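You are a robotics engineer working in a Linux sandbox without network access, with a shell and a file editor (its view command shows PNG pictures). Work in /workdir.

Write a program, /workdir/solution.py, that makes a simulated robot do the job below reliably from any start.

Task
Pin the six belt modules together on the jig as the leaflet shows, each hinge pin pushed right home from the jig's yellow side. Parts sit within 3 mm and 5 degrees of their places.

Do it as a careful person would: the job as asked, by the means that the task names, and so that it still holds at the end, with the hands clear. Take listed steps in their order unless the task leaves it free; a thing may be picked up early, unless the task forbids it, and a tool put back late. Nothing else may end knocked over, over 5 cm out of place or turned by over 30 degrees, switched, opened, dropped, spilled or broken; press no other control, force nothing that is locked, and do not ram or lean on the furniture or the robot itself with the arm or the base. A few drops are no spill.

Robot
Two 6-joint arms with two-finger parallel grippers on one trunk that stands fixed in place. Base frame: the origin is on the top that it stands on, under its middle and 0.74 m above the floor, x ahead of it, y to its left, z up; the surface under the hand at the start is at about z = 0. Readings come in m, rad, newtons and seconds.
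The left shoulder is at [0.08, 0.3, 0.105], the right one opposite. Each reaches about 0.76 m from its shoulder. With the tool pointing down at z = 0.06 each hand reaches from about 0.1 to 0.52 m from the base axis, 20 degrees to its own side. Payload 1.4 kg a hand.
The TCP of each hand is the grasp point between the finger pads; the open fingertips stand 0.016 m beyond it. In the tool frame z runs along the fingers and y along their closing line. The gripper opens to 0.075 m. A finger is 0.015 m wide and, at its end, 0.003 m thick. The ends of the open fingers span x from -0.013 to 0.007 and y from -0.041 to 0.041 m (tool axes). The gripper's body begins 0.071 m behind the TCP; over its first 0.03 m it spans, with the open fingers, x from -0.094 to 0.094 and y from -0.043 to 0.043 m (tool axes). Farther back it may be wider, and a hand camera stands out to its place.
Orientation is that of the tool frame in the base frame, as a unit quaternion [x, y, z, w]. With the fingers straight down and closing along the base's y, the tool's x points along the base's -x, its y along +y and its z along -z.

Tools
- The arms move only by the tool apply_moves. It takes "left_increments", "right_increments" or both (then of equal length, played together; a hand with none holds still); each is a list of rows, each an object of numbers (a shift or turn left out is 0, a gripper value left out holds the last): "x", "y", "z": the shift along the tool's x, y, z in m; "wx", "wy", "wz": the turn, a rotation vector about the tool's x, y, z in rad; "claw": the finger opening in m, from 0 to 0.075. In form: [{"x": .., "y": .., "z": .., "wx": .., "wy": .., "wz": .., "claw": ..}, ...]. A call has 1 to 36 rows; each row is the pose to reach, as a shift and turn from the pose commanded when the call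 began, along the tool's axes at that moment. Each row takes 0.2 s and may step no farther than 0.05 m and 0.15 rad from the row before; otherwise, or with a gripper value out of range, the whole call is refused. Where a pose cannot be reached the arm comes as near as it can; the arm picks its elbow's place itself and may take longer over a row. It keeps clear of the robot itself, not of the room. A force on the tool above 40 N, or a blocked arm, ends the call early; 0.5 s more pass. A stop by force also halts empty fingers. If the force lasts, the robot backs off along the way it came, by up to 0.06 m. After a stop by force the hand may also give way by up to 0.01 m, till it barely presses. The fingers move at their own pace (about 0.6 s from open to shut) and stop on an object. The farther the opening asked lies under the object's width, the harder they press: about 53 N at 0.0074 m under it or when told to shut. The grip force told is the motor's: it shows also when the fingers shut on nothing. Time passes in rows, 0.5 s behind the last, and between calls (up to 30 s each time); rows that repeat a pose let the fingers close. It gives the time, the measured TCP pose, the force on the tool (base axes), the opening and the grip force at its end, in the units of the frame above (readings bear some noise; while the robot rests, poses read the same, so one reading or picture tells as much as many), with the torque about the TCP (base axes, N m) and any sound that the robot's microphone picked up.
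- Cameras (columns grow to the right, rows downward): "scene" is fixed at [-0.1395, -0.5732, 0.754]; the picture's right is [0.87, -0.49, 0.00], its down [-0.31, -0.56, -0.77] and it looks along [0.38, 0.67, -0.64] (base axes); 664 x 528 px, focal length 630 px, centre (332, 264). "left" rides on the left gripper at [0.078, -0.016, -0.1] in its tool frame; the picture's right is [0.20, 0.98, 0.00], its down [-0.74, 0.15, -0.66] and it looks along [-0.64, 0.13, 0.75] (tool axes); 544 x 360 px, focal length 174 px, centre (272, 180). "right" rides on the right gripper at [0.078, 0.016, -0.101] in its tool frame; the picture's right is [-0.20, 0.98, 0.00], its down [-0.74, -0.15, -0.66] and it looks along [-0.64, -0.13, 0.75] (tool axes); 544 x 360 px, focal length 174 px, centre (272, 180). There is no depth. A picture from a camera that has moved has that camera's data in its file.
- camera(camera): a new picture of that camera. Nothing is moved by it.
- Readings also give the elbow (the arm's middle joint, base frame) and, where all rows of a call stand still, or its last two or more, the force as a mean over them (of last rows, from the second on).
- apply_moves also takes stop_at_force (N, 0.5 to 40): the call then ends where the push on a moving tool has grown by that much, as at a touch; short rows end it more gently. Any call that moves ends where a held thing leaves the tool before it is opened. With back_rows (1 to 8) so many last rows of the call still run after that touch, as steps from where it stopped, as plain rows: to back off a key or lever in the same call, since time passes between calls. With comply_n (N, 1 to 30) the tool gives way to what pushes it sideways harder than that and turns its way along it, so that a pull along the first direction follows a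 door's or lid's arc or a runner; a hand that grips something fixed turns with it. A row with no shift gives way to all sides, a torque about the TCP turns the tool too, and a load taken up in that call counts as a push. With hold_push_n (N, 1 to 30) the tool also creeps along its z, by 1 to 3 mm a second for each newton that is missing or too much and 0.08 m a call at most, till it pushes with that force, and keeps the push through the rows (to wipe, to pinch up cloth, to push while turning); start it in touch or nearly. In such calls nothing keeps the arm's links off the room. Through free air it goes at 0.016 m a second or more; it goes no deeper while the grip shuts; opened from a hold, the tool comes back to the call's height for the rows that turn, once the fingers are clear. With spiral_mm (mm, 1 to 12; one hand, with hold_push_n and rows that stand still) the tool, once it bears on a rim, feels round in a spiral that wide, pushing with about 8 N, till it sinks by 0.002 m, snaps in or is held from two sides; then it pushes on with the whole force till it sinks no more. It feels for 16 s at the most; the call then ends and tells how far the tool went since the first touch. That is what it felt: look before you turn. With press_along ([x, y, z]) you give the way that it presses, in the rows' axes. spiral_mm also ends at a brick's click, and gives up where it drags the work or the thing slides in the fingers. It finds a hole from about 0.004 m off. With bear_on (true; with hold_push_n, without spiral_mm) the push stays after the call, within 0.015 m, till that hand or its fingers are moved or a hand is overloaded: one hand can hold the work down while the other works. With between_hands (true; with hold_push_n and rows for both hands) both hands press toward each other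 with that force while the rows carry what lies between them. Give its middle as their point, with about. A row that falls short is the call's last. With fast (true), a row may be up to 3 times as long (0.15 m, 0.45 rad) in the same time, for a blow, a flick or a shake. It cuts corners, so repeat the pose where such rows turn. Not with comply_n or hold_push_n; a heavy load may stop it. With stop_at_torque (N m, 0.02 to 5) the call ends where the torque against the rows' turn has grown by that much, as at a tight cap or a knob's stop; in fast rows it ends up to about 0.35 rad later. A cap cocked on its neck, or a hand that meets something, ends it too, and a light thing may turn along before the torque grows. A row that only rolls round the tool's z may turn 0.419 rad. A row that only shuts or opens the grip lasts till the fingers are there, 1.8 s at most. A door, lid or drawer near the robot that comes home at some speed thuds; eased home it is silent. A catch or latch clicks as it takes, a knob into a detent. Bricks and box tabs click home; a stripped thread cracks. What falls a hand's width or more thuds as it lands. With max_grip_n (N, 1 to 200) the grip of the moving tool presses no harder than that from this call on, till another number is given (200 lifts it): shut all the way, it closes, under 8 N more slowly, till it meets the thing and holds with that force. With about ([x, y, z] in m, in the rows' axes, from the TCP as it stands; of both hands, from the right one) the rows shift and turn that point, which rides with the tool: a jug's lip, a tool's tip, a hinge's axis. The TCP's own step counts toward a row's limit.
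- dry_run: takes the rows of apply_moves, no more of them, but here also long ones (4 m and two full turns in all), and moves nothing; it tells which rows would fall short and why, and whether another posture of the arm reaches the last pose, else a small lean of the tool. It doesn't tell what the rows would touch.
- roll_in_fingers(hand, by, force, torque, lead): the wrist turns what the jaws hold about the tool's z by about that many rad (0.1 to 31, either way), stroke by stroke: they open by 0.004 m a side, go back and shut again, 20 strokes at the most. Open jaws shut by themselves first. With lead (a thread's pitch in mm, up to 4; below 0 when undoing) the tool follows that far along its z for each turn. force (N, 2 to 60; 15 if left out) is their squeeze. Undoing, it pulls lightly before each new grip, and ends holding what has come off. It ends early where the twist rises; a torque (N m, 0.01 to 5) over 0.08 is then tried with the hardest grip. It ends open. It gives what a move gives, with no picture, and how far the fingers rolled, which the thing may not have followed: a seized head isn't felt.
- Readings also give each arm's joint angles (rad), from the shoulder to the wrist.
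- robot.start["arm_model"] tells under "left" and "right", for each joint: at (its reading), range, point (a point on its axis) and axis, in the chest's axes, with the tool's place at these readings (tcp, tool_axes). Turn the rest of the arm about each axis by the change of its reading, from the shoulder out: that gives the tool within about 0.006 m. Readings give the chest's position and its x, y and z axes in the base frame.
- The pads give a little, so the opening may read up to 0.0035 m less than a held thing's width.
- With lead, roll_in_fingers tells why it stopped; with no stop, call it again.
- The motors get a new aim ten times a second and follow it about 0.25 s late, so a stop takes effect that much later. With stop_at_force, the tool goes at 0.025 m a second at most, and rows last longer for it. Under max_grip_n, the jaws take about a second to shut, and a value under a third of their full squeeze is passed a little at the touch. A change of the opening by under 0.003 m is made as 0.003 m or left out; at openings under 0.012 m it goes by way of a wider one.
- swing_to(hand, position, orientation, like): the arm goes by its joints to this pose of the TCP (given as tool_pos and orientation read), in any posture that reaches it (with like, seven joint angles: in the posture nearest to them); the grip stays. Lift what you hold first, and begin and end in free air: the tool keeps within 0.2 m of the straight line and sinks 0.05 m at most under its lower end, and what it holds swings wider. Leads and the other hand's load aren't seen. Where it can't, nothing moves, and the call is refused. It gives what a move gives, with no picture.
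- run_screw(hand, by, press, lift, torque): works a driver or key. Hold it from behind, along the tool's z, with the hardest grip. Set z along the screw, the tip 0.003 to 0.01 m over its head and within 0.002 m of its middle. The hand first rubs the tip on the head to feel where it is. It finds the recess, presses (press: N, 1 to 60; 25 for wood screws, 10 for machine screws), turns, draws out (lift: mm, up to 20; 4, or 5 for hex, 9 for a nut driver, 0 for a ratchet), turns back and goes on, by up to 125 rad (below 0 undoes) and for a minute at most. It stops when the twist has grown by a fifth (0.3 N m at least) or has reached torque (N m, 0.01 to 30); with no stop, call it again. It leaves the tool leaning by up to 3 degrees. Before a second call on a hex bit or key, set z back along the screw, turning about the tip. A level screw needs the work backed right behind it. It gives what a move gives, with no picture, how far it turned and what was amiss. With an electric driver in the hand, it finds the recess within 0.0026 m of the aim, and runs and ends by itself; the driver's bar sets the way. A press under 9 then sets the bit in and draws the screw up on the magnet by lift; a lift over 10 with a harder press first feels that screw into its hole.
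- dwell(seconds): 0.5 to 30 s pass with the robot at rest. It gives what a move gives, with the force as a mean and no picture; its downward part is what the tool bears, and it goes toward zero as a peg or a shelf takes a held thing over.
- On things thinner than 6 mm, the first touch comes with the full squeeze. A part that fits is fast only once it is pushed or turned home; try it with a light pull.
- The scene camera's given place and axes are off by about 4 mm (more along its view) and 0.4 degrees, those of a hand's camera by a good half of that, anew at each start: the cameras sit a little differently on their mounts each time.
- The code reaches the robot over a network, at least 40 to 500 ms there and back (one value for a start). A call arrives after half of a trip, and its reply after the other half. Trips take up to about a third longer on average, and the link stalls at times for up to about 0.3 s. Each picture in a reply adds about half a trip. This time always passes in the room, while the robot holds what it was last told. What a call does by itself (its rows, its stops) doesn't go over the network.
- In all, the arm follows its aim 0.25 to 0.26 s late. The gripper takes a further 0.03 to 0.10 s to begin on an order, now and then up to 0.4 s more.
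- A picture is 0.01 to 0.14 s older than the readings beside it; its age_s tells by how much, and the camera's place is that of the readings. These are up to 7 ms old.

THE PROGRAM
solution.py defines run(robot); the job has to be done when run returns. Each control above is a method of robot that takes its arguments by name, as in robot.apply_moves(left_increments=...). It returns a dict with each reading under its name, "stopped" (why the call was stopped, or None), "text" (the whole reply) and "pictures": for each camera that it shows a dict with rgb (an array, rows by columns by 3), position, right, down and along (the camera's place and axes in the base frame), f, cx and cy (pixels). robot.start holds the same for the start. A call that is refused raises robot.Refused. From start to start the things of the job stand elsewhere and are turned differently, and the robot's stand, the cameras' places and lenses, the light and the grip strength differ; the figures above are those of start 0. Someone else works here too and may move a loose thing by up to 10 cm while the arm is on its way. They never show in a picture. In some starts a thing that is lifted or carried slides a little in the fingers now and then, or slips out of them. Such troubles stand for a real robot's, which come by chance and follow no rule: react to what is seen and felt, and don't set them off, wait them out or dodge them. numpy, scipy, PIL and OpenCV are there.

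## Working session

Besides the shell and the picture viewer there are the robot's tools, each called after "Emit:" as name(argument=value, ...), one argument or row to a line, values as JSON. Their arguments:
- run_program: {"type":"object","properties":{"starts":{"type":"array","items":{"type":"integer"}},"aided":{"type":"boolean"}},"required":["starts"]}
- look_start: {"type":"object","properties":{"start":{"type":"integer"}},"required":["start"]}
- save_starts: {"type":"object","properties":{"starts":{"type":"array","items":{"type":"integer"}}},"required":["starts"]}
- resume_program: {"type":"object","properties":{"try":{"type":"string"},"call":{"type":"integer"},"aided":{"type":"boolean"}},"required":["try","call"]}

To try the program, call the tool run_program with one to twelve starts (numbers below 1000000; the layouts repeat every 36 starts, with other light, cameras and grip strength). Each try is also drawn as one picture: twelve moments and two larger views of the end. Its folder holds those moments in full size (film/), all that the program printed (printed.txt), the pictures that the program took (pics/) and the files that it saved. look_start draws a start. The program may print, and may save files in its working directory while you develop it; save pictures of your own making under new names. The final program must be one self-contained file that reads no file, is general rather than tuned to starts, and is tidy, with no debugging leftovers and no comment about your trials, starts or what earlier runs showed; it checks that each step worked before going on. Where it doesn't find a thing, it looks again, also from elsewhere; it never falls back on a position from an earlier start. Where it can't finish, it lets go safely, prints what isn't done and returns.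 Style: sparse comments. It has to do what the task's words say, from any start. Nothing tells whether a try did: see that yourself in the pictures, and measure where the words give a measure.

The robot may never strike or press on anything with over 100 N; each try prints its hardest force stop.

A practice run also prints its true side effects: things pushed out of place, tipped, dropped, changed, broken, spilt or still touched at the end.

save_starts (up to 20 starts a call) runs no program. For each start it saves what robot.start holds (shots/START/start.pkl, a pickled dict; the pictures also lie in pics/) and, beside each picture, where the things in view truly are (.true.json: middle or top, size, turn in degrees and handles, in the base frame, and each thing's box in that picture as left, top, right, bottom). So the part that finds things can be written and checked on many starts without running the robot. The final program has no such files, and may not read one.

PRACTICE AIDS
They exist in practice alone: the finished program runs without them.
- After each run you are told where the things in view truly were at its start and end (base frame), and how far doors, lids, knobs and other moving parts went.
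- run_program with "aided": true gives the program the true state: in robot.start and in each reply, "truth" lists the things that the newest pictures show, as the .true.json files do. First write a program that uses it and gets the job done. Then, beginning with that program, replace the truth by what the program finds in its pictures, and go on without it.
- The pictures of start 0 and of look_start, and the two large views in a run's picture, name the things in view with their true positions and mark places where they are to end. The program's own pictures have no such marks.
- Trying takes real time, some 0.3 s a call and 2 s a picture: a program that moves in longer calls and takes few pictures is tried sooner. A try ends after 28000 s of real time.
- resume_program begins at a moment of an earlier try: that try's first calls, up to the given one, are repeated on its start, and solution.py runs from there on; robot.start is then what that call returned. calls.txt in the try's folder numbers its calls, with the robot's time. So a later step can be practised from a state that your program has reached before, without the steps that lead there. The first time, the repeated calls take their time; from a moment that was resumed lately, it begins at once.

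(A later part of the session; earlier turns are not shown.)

```bash
cd /workdir && cat src/g_scene.py src/y_dev.py src/z_run.py
```

```text
# ---------------------------------------------------------------- finding things

def level(x, y, z, yaw=0.0):
    return pose([x, y, z], rot(yaw * Z))


def lookout(heading, reach=0.0):
    return np.array([heading, -.35 + reach, 1.87 - 1.6 * reach, 1.42 + .2 * reach, np.pi / 2, 0])


LYING = spread(20 * MM, .1 * MM, .001, .15)
CRADLED = np.array([1.2 * MM, .7 * MM, .3 * MM, 0, .004, .012])
PIN_SLOPE = .068
PARKED = lookout(-1.)


class Scene(World):
    def __init__(self, robot):
        super().__init__()
        self.robot, self.samples = robot, {}
        for hand in SIDE:
            Arm(self, robot, hand)
        shot = robot.start["pictures"]["scene"]
        axes = Rotation.from_matrix(np.stack([shot["right"], shot["down"], shot["along"]], 1)).as_matrix()
        self.camera = Body(self, None, pose(shot["position"], axes), spread(4 * MM, 6 * MM, .006, .006))
        self.jig, self.rack, self.leaflet = map(self.missing, ("jig", "rack", "leaflet"))
        self.modules = [self.missing(colour) for colour in BELT]
        self.pins = [self.missing(ORANGE) for _ in HINGES]

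    def missing(self, kind):
        body = Body(self, kind, pose(), np.zeros(6))
        body.present = False
        return body

    def view(self, arm=None):
        name = arm.hand if arm else "scene"
        picture = self.robot.camera(camera=name)["pictures"][name]
        samples = self.samples.setdefault(name, [])
        samples += [picture["rgb"]][:len(samples) < 4]
        return View(self, arm.camera if arm else self.camera, picture, table_colour(samples))

    def now(self):
        for arm in self.arms:
            arm.assume(*arm.latest)

    def family(self, body):
        return [body] + [b for b in self.bodies if b.parent is body]

    def fit(self, view, body, least=.62, tries=250):
        """Updates the belief from a picture if the body shows in it about where expected."""
        saved = self.save()
        score = Fit(view, self.family(body)).run(tries)
        if score < least:
            self.restore(saved)
        return score >= least

    def best(self, body, guesses, sigma, least=.5, tries=250):
        """Fits the body from several guesses (view, pose) and keeps the best outcome."""
        saved, winner = self.save(), None
        for view, T in guesses:
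            view.recall()
            body.put(T, sigma)
            score = Fit(view, self.family(body)).run(tries) * (.85 + .15 * ramp(self.shown(view, body), .1, .7))
            if score > least:
                least, winner = score, (view, self.save())
            self.restore(saved)
        if winner:
            winner[0].recall()
            self.restore(winner[1])
        return winner and winner[0]

    def confirm(self, body, views, first):
        for view in sorted(views, key=lambda view: -self.shown(view, body)):
            if view is not first and self.shown(view, body) > .4:
                self.fit(view, body, tries=800)

    def shown(self, view, body):
        """The share of a body that a picture should show."""
        view.recall()
        seen = carry(inv(view.camera.pose) @ body.pose, body.shape.points[::10])
        uv = view.pixels(seen)
        return np.mean((seen[:, 2] > .02) & view.inside(uv) & view.at(view.beyond_gripper([body]), uv))

    def blobs(self, views, colour, height, least):
        for view in views:
            view.recall()
            for place, area, table in view.blobs(colour, height, least):
                if table > (.5 if colour == WHITE else .2) and not (self.leaflet.present and self.behind_leaflet(view, place)):
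                    yield view, place, area

    def behind_leaflet(self, view, place):
        sight = place - view.camera.place
        return cast([self.leaflet], view.camera.place, unit(sight)[None])[0][0] < norm(sight)

    def nearest_blobs(self, views, colour, height, least):
        """The nearest patch of each picture, those seen largest first."""
        blobs = [max(found, key=lambda blob: -norm(blob[1] - view.camera.place))
                 for view in views for found in [list(self.blobs([view], colour, height, least))] if found]
        return sorted(blobs, key=lambda blob: norm(blob[1] - blob[0].camera.place) / blob[0].focal ** .5)

    def find_jig(self, views):
        guesses = [(view, level(place[0] + 22 * MM, place[1] + y, 0))
                   for view, place, _ in self.nearest_blobs(views, YELLOW, 12 * MM, 1200 * MM ** 2)[:4] for y in HINGES]
        first = self.best(self.jig, guesses, [12 * MM, 15 * MM, 0, 0, 0, .04], .7, 800)
        if first:
            self.confirm(self.jig, views, first)

    def find_rack(self, views):
        for pin, cradle in zip(self.pins, CRADLES):
            pin.put(pose(cradle), CRADLED, self.rack)
        guesses = [(view, pose(place - cradle - HEAD_MIDDLE * X))
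                   for view, place, _ in self.nearest_blobs(views, ORANGE, CRADLES[0, 2], 60 * MM ** 2)[:4] for cradle in CRADLES]
        first = self.best(self.rack, guesses, [6 * MM, 6 * MM, 0, 0, 0, .04], .7, 600)
        if first:
            self.confirm(self.rack, views, first)
        for pin in self.pins:
            pin.present = self.rack.present

    def find_leaflet(self, views):
        """By its foot: paper above, table in front and beyond the ends."""
        along = np.linspace(-.2, .2, 21)
        paper = [(.41 * z, y, z) for y in along for z in (.006, .014)]
        table = [(x, y, 0) for y in along for x in (-.007, -.02)]
        ends = [[(x, side * y, 0) for y in (.22, .235) for x in (-.005, .003)] for side in (1, -1)]
        sides = [[(.41 * z, side * y, z) for y in (.19, .203) for z in (.01, .03)] for side in (1, -1)]
        parts = [(paper, WHITE, 3), (table, TABLE, 3)] + [(p, TABLE, 1) for p in ends] + [(p, WHITE, 1) for p in sides]
        centre, size = np.array([.42, self.jig.place[1], 0]), np.array([.2, .35, .6])
        for blur, cells in ((3, (41, 29, 17)), (1, (11, 21, 11))):
            grid = centre + size * np.stack(np.meshgrid(*(np.linspace(-1, 1, n) for n in cells)), -1).reshape(-1, 3)
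            poses = np.tile(pose(), (len(grid), 1, 1))
            poses[:, :2, 3], poses[:, :3, :3] = grid[:, :2], Rotation.from_rotvec(grid[:, 2:] * Z).as_matrix()
            sums = np.zeros((len(parts), 2, len(grid)))
            for view in views:
                view.recall()
                free, eye = view.beyond_gripper(), inv(view.camera.pose)
                for total, (points, colour, _) in zip(sums, parts):
                    seen = carry(np.float32(eye @ poses), np.float32(points))
                    uv = view.pixels(seen)
                    weight = (seen[..., 2] > .05) * view.inside(uv) * view.at(free, uv) / np.maximum(norm(seen), .3) ** 2
                    total += (weight * view.at(view.soft(blur), uv, colour)).mean(1), weight.mean(1)
            score = np.average(np.log((sums[:, 0] + .4) / (sums[:, 1] + 1)), 0, [part[2] for part in parts])
            centre, size = grid[score.argmax()], 2.5 * size / np.array(cells) * [1, 2, 1]
        if np.exp(score.max()) > .6:
            self.leaflet.put(level(*centre[:2], 0, centre[2]), np.zeros(6))

    def elbow_room(self, places, but=None):
        """How far places are from the nearest known thing."""
        things = [(b.shape, b.pose) for b in self.bodies if b is not but and not isinstance(b.parent, Arm)]
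        return nearness(things, places, .1, table=False)

    def spare(self, place, but=None):
        return self.elbow_room(np.array([[*place[:2], 12 * MM]]), but)[0] > 8 * MM

    def find_module(self, module, views, near=None):
        """Looks for a module of this colour that isn't accounted for, the nearest first."""
        module.present = False
        blobs = [blob for blob in self.blobs(views, module.kind, 14 * MM, 450 * MM ** 2) if blob[2] < 9000 * MM ** 2]
        blobs.sort(key=lambda blob: norm(blob[1] - (blob[0].camera.place if near is None else near)) / blob[0].focal)
        for view, place, _ in blobs:
            if self.spare(place) and (near is None or norm(place - near) < .15):
                guesses = [(view, level(*place[:2], MODULE_HALF_HEIGHT, yaw)) for yaw in np.arange(6) * np.pi / 6]
                if self.best(module, guesses, LYING * [.4, .4, 1, 1, 1, 1], .63) and self.spare(module.place, module):
                    return True
                module.present = False
        return False

    def find_pin(self, pin, views, near=None):
        """Looks for a pin that lies loose."""
        pin.present = False
        blobs = [blob for blob in self.blobs(views, ORANGE, HEAD_RADIUS, 50 * MM ** 2) if not self.explained(*blob[:2])]
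        blobs.sort(key=lambda blob: norm(blob[1] - blob[0].camera.place) / blob[0].focal)
        for view, place, _ in blobs:
            guesses = [(view, pose(place, rot(yaw * Z) @ rot(PIN_SLOPE * Y)) @ pose(-HEAD_MIDDLE * X)) for yaw in np.arange(24) * np.pi / 12]
            if self.best(pin, guesses, [2 * MM, 4 * MM, .3 * MM, 0, .003, .12], .6):
                return True
        return False

    def explained(self, view, place):
        """Whether a known pin's head shows at this place in a picture."""
        view.recall()
        sight = unit(place - view.camera.place)
        heads = [carry(pin.pose, HEAD_MIDDLE * X) for pin in self.pins if pin.present]
        return any(norm(np.cross(head - view.camera.place, sight)) < 12 * MM for head in heads)

    def matches(self, view, body):
        """How well the picture bears out a part's colour where it should show; None if too little of it should."""
        v, u = np.nonzero(cv2.erode(view.outline(body), np.ones((3, 3))) & view.beyond_gripper([body]))
        bodies = self.bodies
        _, colour, owner = cast(bodies, view.camera.place, view.rays(np.c_[u, v]))
        own = (owner == bodies.index(body)) & (colour == body.kind)
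        return view.maps[body.kind][v[own], u[own]].mean() if own.sum() > 20 else None

    @property
    def lost(self):
        return [body for body in (self.jig, self.rack, *self.modules, *self.pins) if not body.present]

    def survey(self, views):
        for body, find in ((self.jig, self.find_jig), (self.rack, self.find_rack), (self.leaflet, self.find_leaflet)):
            if self.jig.present != (body is self.jig) and not body.present:
                find(views)
        for parts, find in ((self.modules, self.find_module), (self.pins, self.find_pin)):
            for part in parts:
                if not part.present and self.rack.present:
                    find(part, views)
        self.now()

    def look_around(self, headings, reach=0.0):
        views = []
        for arm in self.arms:
            arm.go(arm.route(lookout(np.clip(arm.q[0], -1, 1)), OPEN), .25, None if arm.load else OPEN)
        for arm in self.arms:
            for heading in headings:
                arm.go(arm.route(lookout(heading, reach), OPEN), .25)
                views.append(self.view(arm))
                Fit(views[-1], arm.fingers).run()
            arm.go(arm.route(PARKED, OPEN), .25)
        self.survey(views + [self.view()])


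# ---- development only
import pickle, time as _time
np.set_printoptions(precision=1, suppress=True, linewidth=220)
USUAL = {h + k for h in SIDE for k in ('_tool_pos', '_width', '_orientation', '_joint angles', '_finger_force', '_elbow', '_torque', '_wrist_force', '_mean force', " joints allow a turn about the tool's z of")} | {'chest position', 'chest axes', 'truth', 'text', 'pictures', 'stopped', 'arm_model', 'taken', 'clock'}
class Recorder:
    def __init__(s, robot):
        s.robot, s.log, s.Refused = robot, [], robot.Refused
        s.start = robot.start; s.truth = robot.start.get('truth'); s.keep('start', {}, robot.start)
    def keep(s, name, k, r):
        r = dict(r)
        if r.get('truth'): s.truth = r['truth']
        if 'pictures' in r: r['pictures'] = {c: {**p, 'rgb': cv2.imencode('.png', p['rgb'])[1]} for c, p in r['pictures'].items()}
        s.log.append((name, k, r))
        if r.get('stopped') or set(r) - USUAL: log('   !!', len(s.log) - 1 + s.offset, name, r.get('stopped'), {k: r[k] for k in set(r) - USUAL})
    def __getattr__(s, name):
        def call(**k):
            r = getattr(s.robot, name)(**k); s.keep(name, k, r); return r
        return call
    def dump(s): pickle.dump(s.log, open('log.pkl', 'wb')); open('log.txt', 'w').write('\n'.join(LOG) + '\n')

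def state_of(sc):
    ids = {id(x): i for i, x in enumerate(sc.unknowns + sc.arms)}
    return dict(cov=sc.cov.astype(np.float64), u=[(u.value, getattr(u, 'present', None), ids.get(id(getattr(u, 'parent', None)))) for u in sc.unknowns],
                arms=[(a.read, a.width, a.command, a.latest) for a in sc.arms], table={k: table_colour(v) for k, v in sc.samples.items()})
def set_state(sc, st):
    L = sc.unknowns + sc.arms; sc.cov = st['cov'].copy()
    for u, (v, p, par) in zip(sc.unknowns, st['u']):
        u.value = v
        if p is not None: u.present = p; u.parent = None if par is None else L[par]
    for a, s in zip(sc.arms, st['arms']): a.read, a.width, a.command, a.latest = s
    sc.samples = {k: [np.tile(v, (100, 100, 1))] * 4 for k, v in st['table'].items()}
_view = Scene.view
def _v(sc, arm=None):
    st = state_of(sc); v = _view(sc, arm)
    if hasattr(sc.robot, 'log') and isinstance(sc.robot, Recorder):
        sc.robot.log[-1][1]['state'] = st; v.n = len(sc.robot.log) - 1 + sc.robot.offset
    return v
Scene.view = _v
Recorder.offset = 0
_fit = Scene.fit
def _f(sc, view, body, *a, **k):
    ok = _fit(sc, view, body, *a, **k); f = Fit.last
    log(f'      [{getattr(view, "n", "")}] {body.kind} {"ok" if ok else "FAIL"} e{f.edge_score:.2f} c{f.colour_score:.2f} n{f.length:.0f}', f.step[view.camera.parent.play.slot] * 1e3 if view.camera.parent and body.parent is None else '')
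    return ok
Scene.fit = _f
_run = Fit.run
def _r(f, *a, **k):
    Fit.last = f; return _run(f, *a, **k)
Fit.run = _r
LOG = []
def log(*a):
    LOG.append(' '.join(map(str, a)))
def checkpoint(job, name):
    r = job.scene.robot; n = len(r.log) - 1 + r.offset
    pickle.dump((n, state_of(job.scene)), open(f'ck_{n}.pkl', 'wb')); log('CHECKPOINT', name, n)
def resumed(robot, run, name):
    log = pickle.load(open(f'/workdir/runs/{run}/log.pkl', 'rb'))
    start = dict(log[0][2]); start['pictures'] = {c: {**p, 'rgb': cv2.imdecode(p['rgb'], 1)} for c, p in start['pictures'].items()}
    n, st = pickle.load(open(f'/workdir/runs/{run}/ck_{name}.pkl', 'rb'))[:2]
    class R:
        def __getattr__(s, k): return getattr(robot, k)
    r = R(); r.start = start
    rec = Recorder(r); rec.offset = n
    job = Job(rec); set_state(job.scene, st)
    return rec, job

RESUME = None
def run(robot):
    if RESUME: robot, job = resumed(robot, *RESUME)
    else: robot = Recorder(robot); job = Job(robot)
    try:
        if RESUME: job.start = lambda: None
        job.work()
        print('left:', [s[0] for s in job.todo()], [l for l in LOG if l.startswith('TROUBLE')])
    finally: robot.dump()
```

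```bash
cd /workdir && cat src/h_job.py
```

```text
# ---------------------------------------------------------------- ways to hold and to push

FINGERTIP = 14.5 * MM * Z
MODULE_OPENING, PIN_OPENING = 71 * MM, 24 * MM
ABOVE = 18 * MM                     # at this height over its seat a module clears its neighbours
ENTRY = PIN_HALF - PIN_NECK         # how far a pin is from home when its tip meets the belt
SEATED = np.array([.4 * MM, .4 * MM, .1 * MM, .003, .003, .012])
HINGED = np.array([2 * MM, .5 * MM, .4 * MM, 0, .01, .015])


def degrees(first, last, step):
    return np.radians(np.arange(first, last + 1, step))


def turned(vector):
    return pose(R=rot(vector))


def holding(tip, yaw, tilt=0.0):
    """The tool's pose in a part's axes: the fingertip at a place, turned about the vertical, then about the pads' axis."""
    return pose(tip, rot(yaw * Z) @ DOWN @ rot(tilt * Y)) @ pose(-FINGERTIP)


def raised(T, height):
    return pose(height * Z) @ T


def drawn(T, distance):
    return T @ pose(-distance * Z)


def hover(T):
    return drawn(raised(T, ABOVE), 40 * MM)


def seat(number):
    return pose([0, PEGS[number], BELT_HEIGHT])


def squared(T, axis):
    """A part's pose in the hand after the pads have centred it and pressed one of its axes into line."""
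    turn = np.cross(T[:3, axis], Y * np.sign(T[1, axis]))
    return pose(T[:3, 3] * [1, 0, 1], rot(turn) @ T[:3, :3])


def pusher(yaw, half, slope, lean, roll):
    """Shut fingers behind a pin's head, by the half width and the slope of their leading side."""
    slant = max(slope - lean, 0)
    edge = pose([-PIN_HALF - 8 * MM * np.tan(slant), 0, -2 * MM], rot(-lean * Y))
    return turned(roll * X) @ edge @ holding(-half * X, yaw), 4 * slant ** 2 + .3 * (lean ** 2 + roll ** 2)


def table_of(choices):
    return tuple(map(np.array, zip(*choices)))


MODULE_GRIPS = table_of((holding([0, 0, -2.5 * MM], yaw, tilt), 2 * tilt ** 2 + abs(np.cos(yaw)))
                        for yaw in degrees(0, 270, 90) for tilt in degrees(-48, 48, 6))
PIN_GRIPS = table_of((holding([-30 * MM, 0, -4.5 * MM], yaw, tilt), tilt ** 2)
                     for yaw in (0, np.pi) for tilt in degrees(-40, 40, 8))
ROLLS = table_of((turned(roll * X), roll ** 2) for roll in degrees(-60, 60, 10))
PUSHERS = table_of(pusher(yaw, half * MM, slope, lean, roll) for lean in degrees(-30, 40, 10) for roll in degrees(-60, 60, 15)
                   for yaw, half, slope in ((0, 5.8, .73), (np.pi / 2, 2.7, .17), (np.pi, 6, 0), (-np.pi / 2, 2.7, .17)))
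OUTLOOKS = table_of((turned(yaw * Z) @ pose(R=DOWN @ rot(tilt * Y)) @ pose([-.02, 0, -.12]), tilt ** 2)
                    for yaw in degrees(0, 330, 30) for tilt in degrees(-40, 40, 20))


def cheapest(costs):
    return costs.min(), np.unravel_index(costs.argmin(), costs.shape)


# ---------------------------------------------------------------- the job

class Job:
    def __init__(self, robot):
        self.scene = Scene(robot)
        self.arms, self.jig, self.rack = self.scene.arms, self.scene.jig, self.scene.rack

    def costs(self, stations, ignore=()):
        """Per arm, how awkward it is to pass all stations (tool poses, opening); infinite if it cannot be done."""
        shape, table = stations[0][0].shape[:-2], []
        for arm in self.arms:
            qs = np.array([joints_for(arm.hand, tools.reshape(-1, 4, 4)) for tools, _ in stations])
            spare = np.minimum(slack(qs - arm.bias.value), np.nan_to_num(qs[..., 2]) - .36).min(0)
            good = spare > .025
            bulky, slim = np.ones((2, len(good)))
            for q, (_, width) in zip(qs, stations):
                if good.any():
                    bulky[good], slim[good] = np.minimum(arm.room(q[good], width, ignore=ignore, alone=True), [bulky[good], slim[good]])
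                    good &= (bulky > 3 * MM) & (slim > .3 * MM)
            cost = 2 * ramp(spare, .15, 0) ** 2 + 3 * ramp(bulky, .03, 0) ** 2 + ramp(slim, 3 * MM, 0) ** 2
            table.append(np.where(good, cost, np.inf).reshape(shape))
        return np.array(table)

    def travel(self, arm, T, claw=None):
        for other in self.arms:
            if other is not arm and norm(other.q - PARKED) > .25:
                other.go(other.route(PARKED, other.width), .25)
        arm.travel(T, claw)

    def look(self, arm, *needed):
        """Takes a picture and fits the load, the fixtures in view and the bodies that have to be seen."""
        scene = self.scene
        view = self.view = scene.view(arm)
        if arm.load:
            self.check_load(arm, view)
        for body in dict.fromkeys((self.jig, self.rack, *needed)):
            if (body in needed or scene.shown(view, body) > .3) and not scene.fit(view, body) and body in needed:
                arm.play.doubt(2 * PLAY)
                if not scene.fit(view, body, tries=1000):
                    body.present = body in (self.jig, self.rack)
                    raise Trouble("something is not where it was")
        return view

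    def check_load(self, arm, view):
        """Follows a part that has slid between the pads."""
        scene, load = self.scene, arm.load
        if arm.width < 3 * MM:
            raise Trouble("a part slipped out of the fingers")
        least = .4 if load.kind == ORANGE else .55
        marks = np.array([HEAD_MIDDLE * X, PIN_NECK * X]) if load.kind == ORANGE else load.shape.corners
        saved, before = scene.save(), view.project(carry(load.pose, marks))
        across = abs(load.value[1, :3])
        load.doubt(np.r_[4 * MM * (1 - across), .15 * across])
        found = scene.fit(view, load, least, 800)
        slid = norm(view.project(carry(load.pose, marks)) - before).mean()
        log('   load', found, round(slid, 2))
        if not found or slid < 1.2:
            scene.restore(saved)
            if not scene.fit(view, load, least, 0):
                raise Trouble("a part is not in the fingers as it was")

    def aim(self, arm, target, body, tolerance, turn=.012, point=np.zeros(3)):
        """Brings a point of the tool to where it is at a pose that depends on what is seen."""
        for _ in range(6):
            arm.slide(target(), settle=True)
            self.look(arm, body)
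            miss = gap(arm.pose @ pose(point), target() @ pose(point))
            log('   miss', miss * 1e3)
            if (abs(miss[:3]) < tolerance).all() and norm(miss[3:]) < turn:
                return

    def observe(self, place):
        """A hand's picture of a place from close by."""
        tools = pose(place) @ OUTLOOKS[0]
        costs = self.costs([(tools, OPEN)]) + OUTLOOKS[1]
        for cost, arm in zip(costs, self.arms):
            cost += .2 * np.nan_to_num(norm(joints_for(arm.hand, tools) - arm.q))
        cost, (a, k) = cheapest(costs)
        if np.isinf(cost):
            raise Trouble("no hand can look there")
        self.travel(self.arms[a], tools[k], OPEN)
        return self.look(self.arms[a])

    def on_jig(self, parts, y):
        return next((p for p in parts if p.present and p.parent is self.jig and abs(p.value[1, 3] - y) < .015), None)

    def take_hold(self, arm, part, axis, width, sigma):
        before = arm.pose
        arm.grip(0.0)
        log('   width', arm.width)
        if abs(arm.width - width) > 2.5 * MM:
            part.present = False
            raise Trouble("the fingers did not close on the part")
        part.put(squared(inv(nudged(before, gap(before, arm.pose) / 2)) @ part.pose, axis), sigma, arm)

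    # -- modules

    def module_costs(self, module, T, grips):
        tools = T @ grips
        return self.costs([(tools, 54 * MM), (tools, MODULE_OPENING), (hover(tools), MODULE_OPENING)], [module])

    def clearings(self, module):
        """Free places on the table among the things of the job, the nearest to the jig first."""
        ys = [body.place[1] for body in self.scene.bodies]
        spots = np.array([(x, y, 12 * MM) for x in np.arange(.15, .42, .05) for y in np.arange(min(ys), max(ys), .05)])
        spots = spots[self.scene.elbow_room(spots, module) > .06]
        return spots[np.argsort(norm(spots - self.jig.place) - np.minimum(norm(spots - BASES[:, None]).min(0), .25))][:8]

    def plan_module(self, module, goals, regrip):
        """The best (cost, arm, grip, goal): to a seat, or else to a place on the table from which one can be reached."""
        grips, taking = MODULE_GRIPS
        if module.parent in self.arms:
            grips, taking = inv(module.value)[None], np.where([[arm is module.parent] for arm in self.arms], 0, np.inf)
        else:
            taking = taking + self.module_costs(module, module.pose, grips)
        totals = np.array([taking + self.module_costs(module, goal, grips) for goal in goals])
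        if regrip and np.isfinite(taking).any():
            seating = np.min([self.module_costs(module, goal, MODULE_GRIPS[0]) for goal in goals], 0) + MODULE_GRIPS[1]
            goals = [level(*spot[:2], MODULE_HALF_HEIGHT, yaw) for spot in self.clearings(module) for yaw in degrees(0, 300, 60)]
            totals = np.array([taking + self.module_costs(module, goal, grips)
                               + np.min(seating + self.module_costs(module, goal, MODULE_GRIPS[0])) for goal in goals])
        cost, (n, a, k) = cheapest(totals)
        return cost, module, self.arms[a], grips[k], goals[n]

    def take_module(self, arm, module, grip):
        module.doubt(spread(2 * MM, 0, 0, .02))
        self.travel(arm, hover(module.pose @ grip), MODULE_OPENING)
        self.look(arm, module)
        self.aim(arm, lambda: raised(module.pose @ grip, ABOVE), module, 3 * MM, .04)
        arm.slide(module.pose @ grip)
        if norm(arm.trim(module.pose @ grip, 1.5 * MM, 2)) > 5 * MM:
            module.present = False
            raise Trouble("the fingers met something beside a module")
        axis = abs(grip[:2, 1]).argmax()
        self.take_hold(arm, module, axis, 53.5 * MM, np.r_[1.5 * MM - 1.1 * MM * np.eye(3)[axis], .006 + .024 * np.eye(3)[axis]])
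        arm.slide(raised(arm.pose, ABOVE), hover(arm.pose))
        self.look(arm)

    def release(self, arm, module, T, sigma, parent=None):
        here = arm.pose
        module.put(T, sigma, parent)
        arm.grip(68 * MM)
        arm.slide(raised(here, ABOVE), hover(here))

    def set_down(self, arm, module, goal):
        self.travel(arm, hover(goal @ inv(module.value)))
        self.look(arm)
        arm.slide(raised(goal @ inv(module.value), ABOVE), raised(goal @ inv(module.value), -MM))
        self.release(arm, module, goal, spread(4 * MM, .1 * MM, .001, .05))

    def seat_module(self, arm, module, number, flip):
        def target(height, aside=0.0):
            return self.jig.pose @ pose([aside, 0, height]) @ seat(number) @ flip @ inv(module.value)

        self.travel(arm, hover(target(0)))
        self.look(arm, self.jig)
        for aside in np.array([0, 0, .8, -.8]) * MM:
            self.aim(arm, lambda: target(ABOVE, aside), self.jig, np.array([.45, .7, 1.2]) * MM)
            for height, allowed in ((10 * MM, 3 * MM), (-1.5 * MM, 2.5 * MM)):
                arm.slide(target(height, aside), speed=.02)
                short = -arm.trim(target(height, aside), [1, 1, allowed], 2)[2]
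                log('   seat', height, gap(arm.pose, target(height)) * 1e3)
                if short > allowed:
                    break
            else:
                self.release(arm, module, seat(number), SEATED, self.jig)
                return self.check_seat(self.look(arm, self.jig), module, number)
            arm.slide(target(ABOVE, aside))
            self.look(arm, self.jig)
        raise Trouble("a module does not go down on its peg")

    def check_seat(self, view, module, number):
        saved = self.scene.save()
        module.doubt(spread(2 * MM, 3 * MM, .08, .05))
        found = self.scene.fit(view, module, .55, 600)
        off = gap(seat(number), module.value)
        log('   seated', found, off * 1e3)
        if not found or norm(off[:3]) > 2.5 * MM or norm(off[3:]) > .09:
            module.put(module.pose, spread(MM, MM, .03, .03))
            module.present = found
            raise Trouble("a module does not sit on its peg")
        self.scene.restore(saved)

    def place_module(self, number, failures):
        goals = [self.jig.pose @ seat(number) @ turned(yaw * Z) for yaw in (0, np.pi)]
        loose = [m for m in self.scene.modules if m.kind == BELT[number] and m.present and m.parent is not self.jig]
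        loose = [m for m in loose if m.parent] or loose
        stuck = failures == 2 and any(m.parent for m in loose)
        plans = [self.plan_module(m, goals, stuck) for m in loose]
        if all(plan[0] > 3 for plan in plans):
            plans += [self.plan_module(m, goals, True) for m in loose]
        cost, *plan = min(plans, key=lambda plan: plan[0], default=(np.inf,))
        if np.isinf(cost):
            raise Trouble("no hand can bring a module to its peg")
        module, arm, grip, goal = plan
        log('MODULE', number, arm.hand, round(cost, 2), module.place * 1e3, '->', goal[:3, 3] * 1e3, grip[:3, 2] * 100)
        if module.parent is None:
            self.take_module(arm, module, grip)
        if goal[2, 3] < BELT_HEIGHT / 2:
            self.set_down(arm, module, goal)
        else:
            self.seat_module(arm, module, number, turned(np.pi * Z * (goal is goals[1])))

    # -- pins

    def hinge(self, number, out=0.0):
        """The pose of a pin in a hinge, so far short of home."""
        mouth = carry(self.on_jig(self.scene.modules, PEGS[number]).value, [-BELT_HALF_WIDTH, HINGES[0] - PEGS[0], 0])
        return self.jig.pose @ pose(mouth - (PIN_NECK + out) * X)

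    def out(self, pin, number):
        return -carry(inv(self.hinge(number)), pin.place)[0]

    def plan_pin(self, number):
        """The best (pin, arm, grip, roll in the hinge, how far from home to let go)."""
        pins = [p for p in self.scene.pins if p.present and p.parent is not self.jig]
        held = [p for p in pins if p.parent in self.arms]
        if held:
            pins, grips = held, inv(held[0].value)[None]
            taking = np.where([arm is held[0].parent for arm in self.arms], 0, np.inf).reshape(1, 2, 1, 1)
            upright = turned(-np.arctan2(grips[0, 2, 1], grips[0, 1, 1] + 1e-9) % np.pi * X)
            grips = (upright if (upright @ grips)[0, 2, 2] < 0 else turned(np.pi * X) @ upright) @ grips
        else:
            grips = PIN_GRIPS[0]
            tools = ROLLS[0][::2, None] @ grips
            taking = np.array([self.costs([(p.pose @ tools, PIN_OPENING), (drawn(p.pose @ tools, 50 * MM), PIN_OPENING)], [p])
                               + 2 * ROLLS[1][::2, None] + PIN_GRIPS[1] for p in pins])
        if not pins:
            raise Trouble("no pin is to be seen")
        tools = ROLLS[0][:, None] @ grips
        front = self.hinge(number, ENTRY + 5 * MM) @ tools
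        feeding = self.costs([(front, 12 * MM), (raised(front, ABOVE), 12 * MM)], held) + .5 * ROLLS[1][:, None]
        depths = np.array([20, 28, 36]) * MM
        feeding = np.array([np.maximum(feeding, self.costs([(end, 18 * MM), (drawn(end, 14 * MM), 18 * MM)], held)) + 15 * out
                            for out in depths for end in [self.hinge(number, out) @ tools]])
        cost, (a, k) = cheapest(taking.min((0, 2)) + feeding.min((0, 2)))
        if np.isinf(cost):
            raise Trouble("no hand can bring a pin to this hinge")
        (p, r), (d, s) = cheapest(taking[:, a, :, k])[1], cheapest(feeding[:, a, :, k])[1]
        log('PIN', number, self.arms[a].hand, round(cost, 2), 'pin', pins[p].place * 1e3, 'grip', k, 'rolls', r * 20 - 60, s * 10 - 60, depths[d])
        return pins[p], self.arms[a], ROLLS[0][2 * r] @ grips[k], tools[s, k], depths[d]

    def take_pin(self, arm, pin, grip):
        def look():
            self.look(arm, pin.parent or pin)
            if (self.scene.matches(self.view, pin) or 1) < .5:
                pin.present = False
                raise Trouble("a pin is not where it was")

        self.travel(arm, drawn(pin.pose @ grip, 50 * MM), PIN_OPENING)
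        look()
        self.aim(arm, lambda: drawn(pin.pose @ grip, 15 * MM), pin.parent or pin, 1.5 * MM, .02)
        arm.slide(pin.pose @ grip, speed=.03)
        arm.trim(pin.pose @ grip, .8 * MM)
        look()
        log('   at pin', gap(arm.pose, pin.pose @ grip) * 1e3)
        self.take_hold(arm, pin, 1 + (abs(grip[2, 1]) > abs(grip[1, 1])), 10.5 * MM, np.zeros(6))

    def lift_pin(self, arm, pin):
        arm.slide(raised(arm.pose, ABOVE), hover(arm.pose))
        self.look(arm)

    def feed_pin(self, arm, pin, number, tool, depth):
        """Tool is the planned pose in the pin's axes; only its roll is kept."""
        def target(out, aside=np.zeros(3)):
            across = np.cross(inv(pin.value)[:3, 1] * [0, 1, 1], tool[:3, 1])[0], inv(pin.value)[1:3, 1] @ tool[1:3, 1]
            return pose(aside) @ self.hinge(number, out) @ turned(np.arctan2(*across) * X) @ inv(pin.value)

        def tip_miss(out):
            return gap(pin.pose @ pose(PIN_HALF * X), self.hinge(number, out) @ pose(PIN_HALF * X))[:3]

        self.travel(arm, raised(target(ENTRY + 5 * MM), ABOVE))
        self.look(arm, self.jig)
        for aside in np.array([(0, 0, 0), (0, 0, 0), (0, 0, 1.8), (0, 0, -1.8), (0, 1.6, 0), (0, -1.6, 0)]) * MM:
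            self.aim(arm, lambda: target(ENTRY + 5 * MM, aside), self.jig, np.array([1.5, .7, .7]) * MM, .015, carry(pin.value, PIN_HALF * X))
            for out in np.arange(ENTRY + MM, depth - 2 * MM, -4 * MM):
                arm.inch(target(out, aside))
                log('   fed', round(out * 1e3), tip_miss(out) * 1e3)
                if tip_miss(out)[0] > 4 * MM:
                    break
            self.look(arm, self.jig)
            log('   fed to', self.out(pin, number) * 1e3)
            if self.out(pin, number) < 40 * MM:
                here, out = arm.pose, self.out(pin, number)
                pin.put(inv(self.jig.pose) @ self.hinge(number, out), HINGED, self.jig)
                arm.grip(19 * MM)
                arm.slide(drawn(here, 14 * MM), raised(drawn(here, 14 * MM), 20 * MM))
                return self.check_pin(self.look(arm, self.jig), pin, number)
            arm.slide(target(ENTRY + 5 * MM, aside), speed=.03)
        raise Trouble("a pin does not find its hole")

    def check_pin(self, view, pin, number):
        """Measures how far a pin stands out of its hinge."""
        pin.doubt([3 * MM, 0, 0, 0, 0, 0])
        self.scene.fit(view, pin, .3, 400)
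        match = self.scene.matches(view, pin)
        log('   pin out', self.out(pin, number) * 1e3, match, gap(self.hinge(number, self.out(pin, number)), pin.pose) * 1e3)
        if match is not None and match < .5:
            pin.present = False
            raise Trouble("a pin is not in its hinge")

    def push_pin(self, pin, number, failures):
        start = self.out(pin, number) + 5 * MM
        home, behind = (self.hinge(number, out) @ PUSHERS[0] for out in (0, start))
        costs = self.costs([(home, 0), (behind, 0), (raised(behind, ABOVE), 0)], [pin]) + PUSHERS[1]
        for cost, arm in zip(costs, self.arms):
            cost += .05 * np.nan_to_num(norm(joints_for(arm.hand, behind) - arm.q))
        cost, (a, k) = cheapest(costs)
        if np.isinf(cost):
            raise Trouble("no hand can get behind a pin")
        arm, tool = self.arms[a], PUSHERS[0][k]
        log('PUSH', number, arm.hand, round(cost, 2), 'lean', k // 36 * 10 - 30, 'roll', k // 4 % 9 * 15 - 60, 'yaw', k % 4 * 90)
        self.travel(arm, raised(behind[k], ABOVE), 0.0)
        self.look(arm, self.jig)
        self.aim(arm, lambda: self.hinge(number, start) @ tool, self.jig, 1.2 * MM, .03)
        for out in np.linspace(start, 0, int(start / (4 * MM)) + 2)[1:]:
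            arm.inch(self.hinge(number, out) @ tool)
        log('   pushed', gap(arm.pose, self.hinge(number) @ tool) * 1e3)
        arm.press(arm.pose, min(8 + 6 * failures, 25) * self.jig.pose[:3, 0])
        out = max(carry(inv(self.hinge(number)), (arm.pose @ inv(tool))[:3, 3])[0] * -1, 0)
        pin.put(inv(self.jig.pose) @ self.hinge(number, out), HINGED, self.jig)
        back = self.hinge(number, out + 5 * MM) @ tool
        arm.slide(back, raised(back, ABOVE), raised(back, 2 * ABOVE))
        arm.grip(45 * MM)
        self.check_pin(self.look(arm, self.jig), pin, number)
        if self.out(pin, number) > HOME:
            raise Trouble("a pin does not go home")

    def pin_hinge(self, number, failures):
        pin = self.on_jig(self.scene.pins, HINGES[number])
        if pin is None:
            pin, arm, grip, tool, depth = self.plan_pin(number)
            if pin.parent is not arm:
                self.take_pin(arm, pin, grip)
                across = abs(pin.value[1, :3])
                pin.forget(np.r_[.8 * MM - .6 * MM * across, [0, 1, 1] * (.004 + .006 * across)])
                self.lift_pin(arm, pin)
            self.feed_pin(arm, pin, number, tool, depth)
        self.push_pin(pin, number, failures)

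    # -- the whole

    def todo(self):
        """The open steps, in the leaflet's order."""
        steps = [(f"module {n + 1} is not on the jig", self.place_module, n)
                 for n, y in enumerate(PEGS) if not self.on_jig(self.scene.modules, y)]
        for n in np.argsort([norm(carry(self.jig.pose, y * Y) - BASES).min() for y in HINGES]):
            pin = self.on_jig(self.scene.pins, HINGES[n])
            if pin is None or steps and steps[0][1] == self.place_module or self.out(pin, n) > HOME:
                steps.append((f"pin {n + 1} is not home", self.pin_hinge, n))
        return steps

    def recover(self):
        """Gets the hands out of the work and looks for whatever has gone astray."""
        for arm in self.arms:
            if arm.load and arm.width < 3 * MM:
                arm.load.put(arm.load.pose, np.zeros(6))
            if arm.pose[2, 3] < .09:
                if not arm.load and arm.width > 3 * MM:
                    arm.grip(min(arm.width + 10 * MM, OPEN))
                arm.slide(drawn(arm.pose, 10 * MM), raised(drawn(arm.pose, 10 * MM), 30 * MM))
        self.search()

    def search(self):
        scene = self.scene
        for part in scene.lost:
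            if part.kind in LOAD_SKIN and part.place.any() and not part.present:
                scene.survey([self.observe(part.place * [1, 1, 0])])
        for headings, reach in (((1.25, .5, -.25, -1.), 0.0), ((1.6, .9, .1, -.6, -1.4), .3)):
            if scene.lost:
                scene.look_around(headings, reach)

    def start(self):
        for arm in self.arms:
            arm.go([arm.q - [0, .15, 0, 0, 0, 0], lookout(arm.q[0])])
        self.search()
        if not (self.jig.present and self.rack.present):
            raise Trouble("the jig or the pin rack is not to be seen")

    def work(self):
        self.start()
        failures = {}
        for _ in range(60):
            steps = [step for step in self.todo() if failures.get(step[0], 0) < 5]
            if not steps:
                break
            name, step, number = steps[0]
            checkpoint(self, name)
            try:
                step(number, failures.get(name, 0))
            except Trouble as why:
                log('TROUBLE', name, why)
                failures[name] = failures.get(name, 0) + 1
                self.recover()
        for arm in self.arms:
            arm.go(arm.route(PARKED, arm.width), .25)


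HOME = 1.5 * MM
BASES = np.array([OFFSETS[0], OFFSETS[0] * [1, -1, 1]])
```

```bash
cd /workdir && cat tmp/lib.py tmp/v.py tmp/fe.py tmp/fm.py tmp/lug.py; ls runs; cat runs/016_start13/log.txt | tail -60
```

```text
import glob,pickle,time,sys,json
exec(compile(''.join(open(f).read() for f in sorted(glob.glob('/workdir/src/[a-x]_*.py'))),'/workdir/solution.py','exec'))
np.set_printoptions(precision=1,suppress=True,linewidth=220)
def unpack(r):
    if 'pictures' in r: r={**r,'pictures':{c:{**p,'rgb':cv2.imdecode(p['rgb'],1)} for c,p in r['pictures'].items()}}
    return r
class End(Exception): pass
class Replay:
    Refused=KeyError
    def __init__(s,run):
        s.log=pickle.load(open(f'/workdir/runs/{run}/log.pkl','rb')); s.start=unpack(s.log[0][2]); s.k=0
    def __getattr__(s,name):
        def call(**k):
            s.k+=1
            if s.k>=len(s.log) or s.log[s.k][0]!=name: raise End(f'{s.k} {name}')
            return unpack(s.log[s.k][2])
        return call
def overlay(view,bodies,sc=2,gam=.7):
    im=cv2.resize(((view.rgb[:,:,::-1]/255.)**gam*255).astype(np.uint8),None,fx=sc,fy=sc,interpolation=cv2.INTER_CUBIC)
    for b in bodies:
        if b.kind=='leaflet':
            u=(view.project(carry(b.pose,[(0,y,0) for y in np.linspace(-.21,.21,80)]+[(.41*z,y,z) for y in(-.21,.21) for z in np.linspace(0,.26,30)]))+.5)*sc
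        else:
            f=Fit(view,[b]); u=(f.lay(b,f.edges()[0][1])[1]+.5)*sc
        for p in u:
            if abs(p).max()<9000: cv2.circle(im,tuple(p.astype(int)),int(sc>=4),(255,0,255),-1)
    return im
def tile(ims,cols,size,out='/workdir/tmp/a.png'):
    R=[]
    for im in ims:
        k=min(size[0]/im.shape[1],size[1]/im.shape[0]); im=cv2.resize(im,None,fx=k,fy=k,interpolation=cv2.INTER_AREA if k<1 else cv2.INTER_LINEAR)[:size[1],:size[0]]
        R.append(cv2.copyMakeBorder(im,0,size[1]-im.shape[0],0,size[0]-im.shape[1],0))
    while len(R)%cols: R.append(R[0]*0)
    cv2.imwrite(out,np.vstack([np.hstack(R[k:k+cols]) for k in range(0,len(R),cols)]))
def truths(n):
    T={}
    for c in ['scene','left','right']:
        for x in json.load(open(f'/workdir/shots/{n%36}/pics/000_{c}.true.json'))['things']: T[(x['name'],tuple(x['centre']))]=x
    return list(T.values())
def yaw(T): return np.degrees(np.arctan2(T[1,0],T[0,0]))
"""v.py run n1 n2 ... : pictures of these calls with the belief BEFORE (state) drawn in; -c crop"""
exec(open('/workdir/tmp/lib.py').read())
exec(open('/workdir/src/y_dev.py').read().split('_view = Scene.view')[0])
def load(run):
    log=pickle.load(open(f'/workdir/runs/{run}/log.pkl','rb'))
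    calls=open(f'/workdir/runs/{run}/calls.txt').read().split('\n')
    last=int([c for c in calls if c[:1].isdigit()][-1].split()[0])
    off=last-(len(log)-1)
    class R: start=unpack(log[0][2])
    return log,off,Scene(R)
def view_at(log,off,sc,n,after=False):
    name,k,r=log[n-off]; st=k['state']; set_state(sc,st)
    cam=k['camera']; arm=next((a for a in sc.arms if a.hand==cam),None)
    for a in sc.arms:
        for f,s in zip(a.fingers,(1,-1)): pass
    pic=unpack(r)['pictures'][cam]
    return View(sc,arm.camera if arm else sc.camera,pic,st['table'].get(cam,table_colour([pic['rgb']]))),arm
if __name__=='__main__':
    a=[x for x in sys.argv[1:] if x[0]!='-']; fl=[x for x in sys.argv[1:] if x[0]=='-']
    log,off,sc=load(a[0]); ims=[]
    for n in map(int,a[1:]):
        v,arm=view_at(log,off,sc,n)
        if '-f' in fl:
            if arm and arm.load: sc.fit(v,arm.load)
            for b in (sc.jig,sc.rack):
                if sc.shown(v,b)>.3: sc.fit(v,b)
        s=5 if '-c' in fl else 2
        im=overlay(v,[] if '-n' in fl else [b for b in sc.bodies if b.kind not in('leaflet','palm') and sc.shown(v,b)>.05],s)
        if '-c' in fl:
            c=(v.project(carry(arm.pose,[[0,0,.01]]))[0]).astype(int)
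            im=im[max(c[1]-75,0)*s:(c[1]+45)*s,(c[0]-80)*s:(c[0]+80)*s]
        cv2.putText(im,str(n),(5,20),0,.7,(0,255,255),2); ims.append(im)
    tile(ims,min(2,len(ims)) if len(ims)<5 else 3,(800,600) if len(ims)<5 else (600,450))
exec(open('/workdir/tmp/lib.py').read())
class R: start=pickle.load(open('/workdir/shots/13/start.pkl','rb'))
def ideal(jx,jy):
    job=Job(R); sc=job.scene
    sc.jig.put(level(jx,jy,0),np.zeros(6))
    sc.rack.put(level(jx+.012+.0034,jy-.289,0),np.zeros(6))
    for p,c in zip(sc.pins,CRADLES): p.put(pose(c),np.zeros(6),sc.rack)
    for k,m in enumerate(sc.modules): m.put(seat(k),np.zeros(6),sc.jig)
    return job,sc
JIGS=[(.255,-.05),(.255,.05),(.255,-.15),(.255,-.2),(.255,.25),(.205,-.2),(.205,-.25),(.205,.2),(.155,-.2),(.155,.25)]
if __name__=='__main__':
  tl,rl=np.arange(-50,51,10),np.arange(-80,81,10)
  grips=np.array([holding([-30*MM,0,-4.5*MM],y,np.radians(t)) for y in (0,np.pi) for t in tl])
  tools=(np.array([pose(R=rot(np.radians(r)*X)) for r in rl])[None]@grips[:,None]).reshape(-1,4,4)
  for jx,jy in JIGS:
    job,sc=ideal(jx,jy); print('JIG',jx,jy)
    for arm in sc.arms:
        take=np.array([job.cost(arm,np.array([[p.pose@T,hover(p.pose@T)] for T in tools]),[(0,.024),(1,.024)],[p]).reshape(len(grips),-1).min(1) for p in sc.pins])
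        print('  ',arm.hand,'take',[' '.join(''.join('.' if not np.isfinite(c) else str(min(9,int(c*2))) for c in half) for half in row.reshape(2,-1)) for row in take[[0,2,4]]])
        for h in range(5):
            s=''
            for let in (20,36):
                paths=np.stack([job.hinge(h,o*MM)@tools for o in (let,61)],1)
                c=job.cost(arm,paths,[(0,.018),(1,.012)]).reshape(len(grips),-1)+.3*np.radians(rl)**2
                b=np.unravel_index(c.argmin(),c.shape)
                s+=' | '+' '.join(''.join('.' if not np.isfinite(x) else str(min(9,int(x*2))) for x in half) for half in c.min(1).reshape(2,-1))+f' roll {rl[b[1]]:3d}'
            print('     h',h,s)
exec(open('/workdir/tmp/fe.py').read().split("if __name__")[0])
def log(*a): pass
for n in map(int,sys.argv[1:]):
    T=truths(n); pins=[x for x in T if x['name']=='hinge pin']
    jx=pins[0]['centre'][0]-.012; jy=round((min(p['centre'][1] for p in pins)+.375)*20+(-.8 if n==17 else 0))/20
    job,sc=ideal(jx,jy)
    for x in T:
        if x['name']=='leaflet':
            a=np.radians(x['yaw']+90); sc.leaflet.put(level(*x['centre'][:2],0,a)@pose([-.096,0,0]),np.zeros(6))
    for m in sc.modules: m.present=False; m.parent=None
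    for x in T:
        if 'module' in x['name']:
            m=next(m for m in sc.modules if not m.present and m.kind==(BLUE if 'flight' in x['name'] else WHITE))
            m.put(level(*x['centre'][:2],.008,np.radians(x['yaw']+90)),np.zeros(6))
    out=[];t=time.time()
    for k in range(6):
        for rep in range(3):
            goals=[job.jig.pose@seat(k)@turned(y*Z) for y in (0,np.pi)]
            loose=[m for m in sc.modules if m.kind==BELT[k] and m.present and m.parent is None]
            if not loose: out.append('none'); break
            plans=[job.plan_module(m,goals,False) for m in loose]
            if all(p[0]>3 for p in plans): plans+=[job.plan_module(m,goals,True) for m in loose]
            c,m,arm,g,goal=min(plans,key=lambda p:p[0])
            relay=goal[2,3]<.02
            out.append(f"{k}{arm.hand[0]}{c:.1f}"+(f"R({m.place[0]:.2f},{m.place[1]:.2f})>({goal[0,3]:.2f},{goal[1,3]:.2f})" if relay or c>3 else ''))
            if np.isinf(c): m.put(seat(k),np.zeros(6),sc.jig); break
            if relay: m.put(goal,np.zeros(6))
            else: m.put(seat(k),np.zeros(6),sc.jig); break
    print(n,(round(jx,3),jy),' '.join(out),'t%.0f'%(time.time()-t),flush=True)
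sys_argv=None
exec(open('/workdir/tmp/v.py').read().split("if __name__")[0])
ims=[]
for run,n in (('010_start13',127),('013_start13',129),('013_start13',131),('010_start13',123)):
    log,off,sc=load(run); v,arm=view_at(log,off,sc,n); sc.fit(v,sc.rack)
    s=16; im=cv2.resize(((v.rgb[:,:,::-1]/255.)**.45*255).astype(np.uint8),None,fx=s,fy=s,interpolation=cv2.INTER_CUBIC)
    for y0,y1 in ((3.2,6.5),(-6.5,-3.2)):
        B=box(-23.5,-17.5,86+y0,86+y1,18,24)*MM; u=(v.project(carry(sc.rack.pose,B))+.5)*s
        for i in range(8):
            for b in (1,2,4):
                if i&b==0: cv2.line(im,tuple(u[i].astype(int)),tuple(u[i|b].astype(int)),(255,0,255),1)
    c=((v.project(carry(sc.rack.pose,[[-.0205,.086,.021]]))[0])*s).astype(int)
    ims.append(im[max(c[1]-250,0):c[1]+250,max(c[0]-330,0):c[0]+330])
tile(ims,2,(660,500))
003_start1
004_start13
005_start13
005_start7
006_start13
007_start13
008_start108
008_start109
008_start111
008_start114
008_start117
008_start119
008_start122
008_start127
008_start133
008_start136
008_start137
008_start141
009_start13
010_start13
011_start13
012_start13
013_start13
014_start13
015_start13
016_start13
      [137] 1 ok e0.80 c0.74 n482 
   load True 0.08
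      [137] 1 ok e0.81 c0.74 n481 
      [137] jig ok e0.91 c0.87 n3373 [-2.7  5.8  5.2 -4.5  6.9  3.9]
      [137] rack ok e0.82 c0.97 n326 [ 0.  -0.4  0.5 -0.8 -0.   0.1]
CHECKPOINT module 6 is not on the jig 140
MODULE 5 right 0.22 [150.  -15.7   8. ] -> [ 254.1 -143.4   43.2] [ -0.  -10.5 -99.5]
      [145] jig ok e0.85 c0.92 n2148 [-1.2  5.   3.7  1.7  6.5  2.7]
      [145] 1 ok e0.80 c0.78 n365 [-0.   0.   0.  -0.   0.1  0. ]
      [147] jig ok e0.87 c0.89 n1743 [ 0.8  1.6  1.2  1.5  0.7 -2.7]
      [147] 1 ok e0.71 c0.66 n414 [-0.1  0.1  0.  -0.2 -0.1  0.1]
   miss [ 1.2  0.3  0.2  3.9 -4.1 -5.8]
   width 0.0539
      [151] 1 ok e0.68 c0.74 n388 
   load True 0.61
      [151] 1 ok e0.68 c0.71 n388 
      [151] jig ok e0.84 c0.90 n2174 [ 1.5  0.5  0.1  0.6 -0.2  0.6]
      [153] 1 ok e0.64 c0.59 n390 
   load True 0.44
      [153] 1 ok e0.62 c0.59 n384 
      [153] jig ok e0.82 c0.94 n955 [ 0.3 -0.1 -0.8 -2.9  1.6 -1.4]
      [155] 1 ok e0.73 c0.60 n413 
   load True 0.94
      [155] 1 ok e0.61 c0.58 n404 
      [155] jig ok e0.82 c0.94 n775 [-1.2 -0.9 -0.3  1.5  3.2  0.4]
   miss [-0.6  1.6 -0.1  2.3  0.5  1.7]
      [157] 1 ok e0.74 c0.54 n412 
   load True 0.93
      [157] 1 ok e0.64 c0.53 n404 
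      [157] jig ok e0.78 c0.92 n824 [ 0.2 -0.1  0.2  0.3 -0.5  0.2]
   miss [ 1.   0.8  0.1 -2.3 -6.5 -0.2]
      [159] 1 ok e0.73 c0.51 n413 
   load True 0.86
      [159] 1 ok e0.61 c0.50 n405 
      [159] jig ok e0.79 c0.92 n844 [-0.1 -0.4  0.1 -0.1  1.   0.6]
   miss [ 0.6  0.   0.  -5.7  1.1 -2.9]
      [161] 1 ok e0.73 c0.56 n414 
   load True 0.8
      [161] 1 ok e0.61 c0.56 n406 
      [161] jig ok e0.81 c0.95 n836 [-0.3 -0.3  0.3 -0.4  0.7  0.1]
   miss [ 0.   0.  -0.4 -0.9  2.1  1. ]
   seat 0.01 [ 0.4  0.6  0.4  1.4 -0.8  2. ]
   seat -0.0015 [ 0.2 -0.2 -1.9  0.1 -0.3  1.9]
      [166] jig ok e0.82 c0.91 n1443 [ 1.3  1.1  0.7 -1.5 -2.1 -0.7]
      [166] 1 ok e0.85 c0.82 n352 
   seated True [ 0.2 -0.7  1.8 37.9 18.1 10.9]
CHECKPOINT pin 5 is not home 166
PIN 4 right 0.3 pin [ 267.1 -251.2   21.1] grip 5 rolls 0 0 0.02
      [168] jig ok e0.78 c0.91 n2577 [-1.6 -3.1 -2.8 -2.1  0.4 -1.9]
      [168] rack ok e0.81 c0.94 n1160 [-0.4  0.1  0.4 -0.4 -0.5  0.1]
      [170] jig ok e0.86 c0.91 n2245 [-2.4 -0.8 -0.5 -0.4  2.9  2.7]
      [170] rack ok e0.75 c0.96 n1229 [-0.8  0.4  0.7 -1.  -1.4 -0.6]
   miss [-0.4 -0.1  0.7 -0.4 -3.2  5.4]
      [175] jig ok e0.89 c0.90 n2160 [-0.9 -0.6 -1.1  0.4  1.1  0.7]
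      [175] rack ok e0.75 c0.96 n1266 [-0.5  0.5  0.4 -1.1 -1.3 -0.9]
   at pin [-0.9 -0.2  0.3  0.4  4.9  2.2]
   width 0.013
   !! 177 apply_moves stopped in row 5 (right hand): the force on the tool passed its limit at 47 N (the readings are from after the stop); the commanded pose is now the measured one {'stopped in row 5 (right hand)': 'the force on the tool passed its limit at 47 N (the readings are from after the stop); the commanded pose is now the measured one', 'stops so far': '1, the hardest at 47 N'}
TROUBLE pin 5 is not home the right arm was stopped: stopped in row 5 (right hand): the force on the tool passed its limit at 47 N (the readings are from after the stop); the commanded pose is now the measured one
   !! 178 apply_moves stopped in row 5 (right hand): the force on the tool passed its limit at 43 N (the readings are from after the stop); the commanded pose is now the measured one {'stopped in row 5 (right hand)': 'the force on the tool passed its limit at 43 N (the readings are from after the stop); the commanded pose is now the measured one', 'stops so far': '2, the hardest at 47 N'}
```

```bash
cd /workdir && export OMP_NUM_THREADS=1 && grep camera runs/016_start13/calls.txt | tail -4; python tmp/v.py 016_start13 170 175 -c -f; cp tmp/a.png tmp/b.png; python tmp/v.py 016_start13 170 175 -c -n; python -c "
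import cv2,numpy as np
cv2.imwrite('tmp/a.png',np.vstack([cv2.imread('tmp/a.png'),cv2.imread('tmp/b.png')]))"
```

```text
166 380.7 s camera
168 387.2 s camera
170 392.1 s camera
175 398.4 s camera
```

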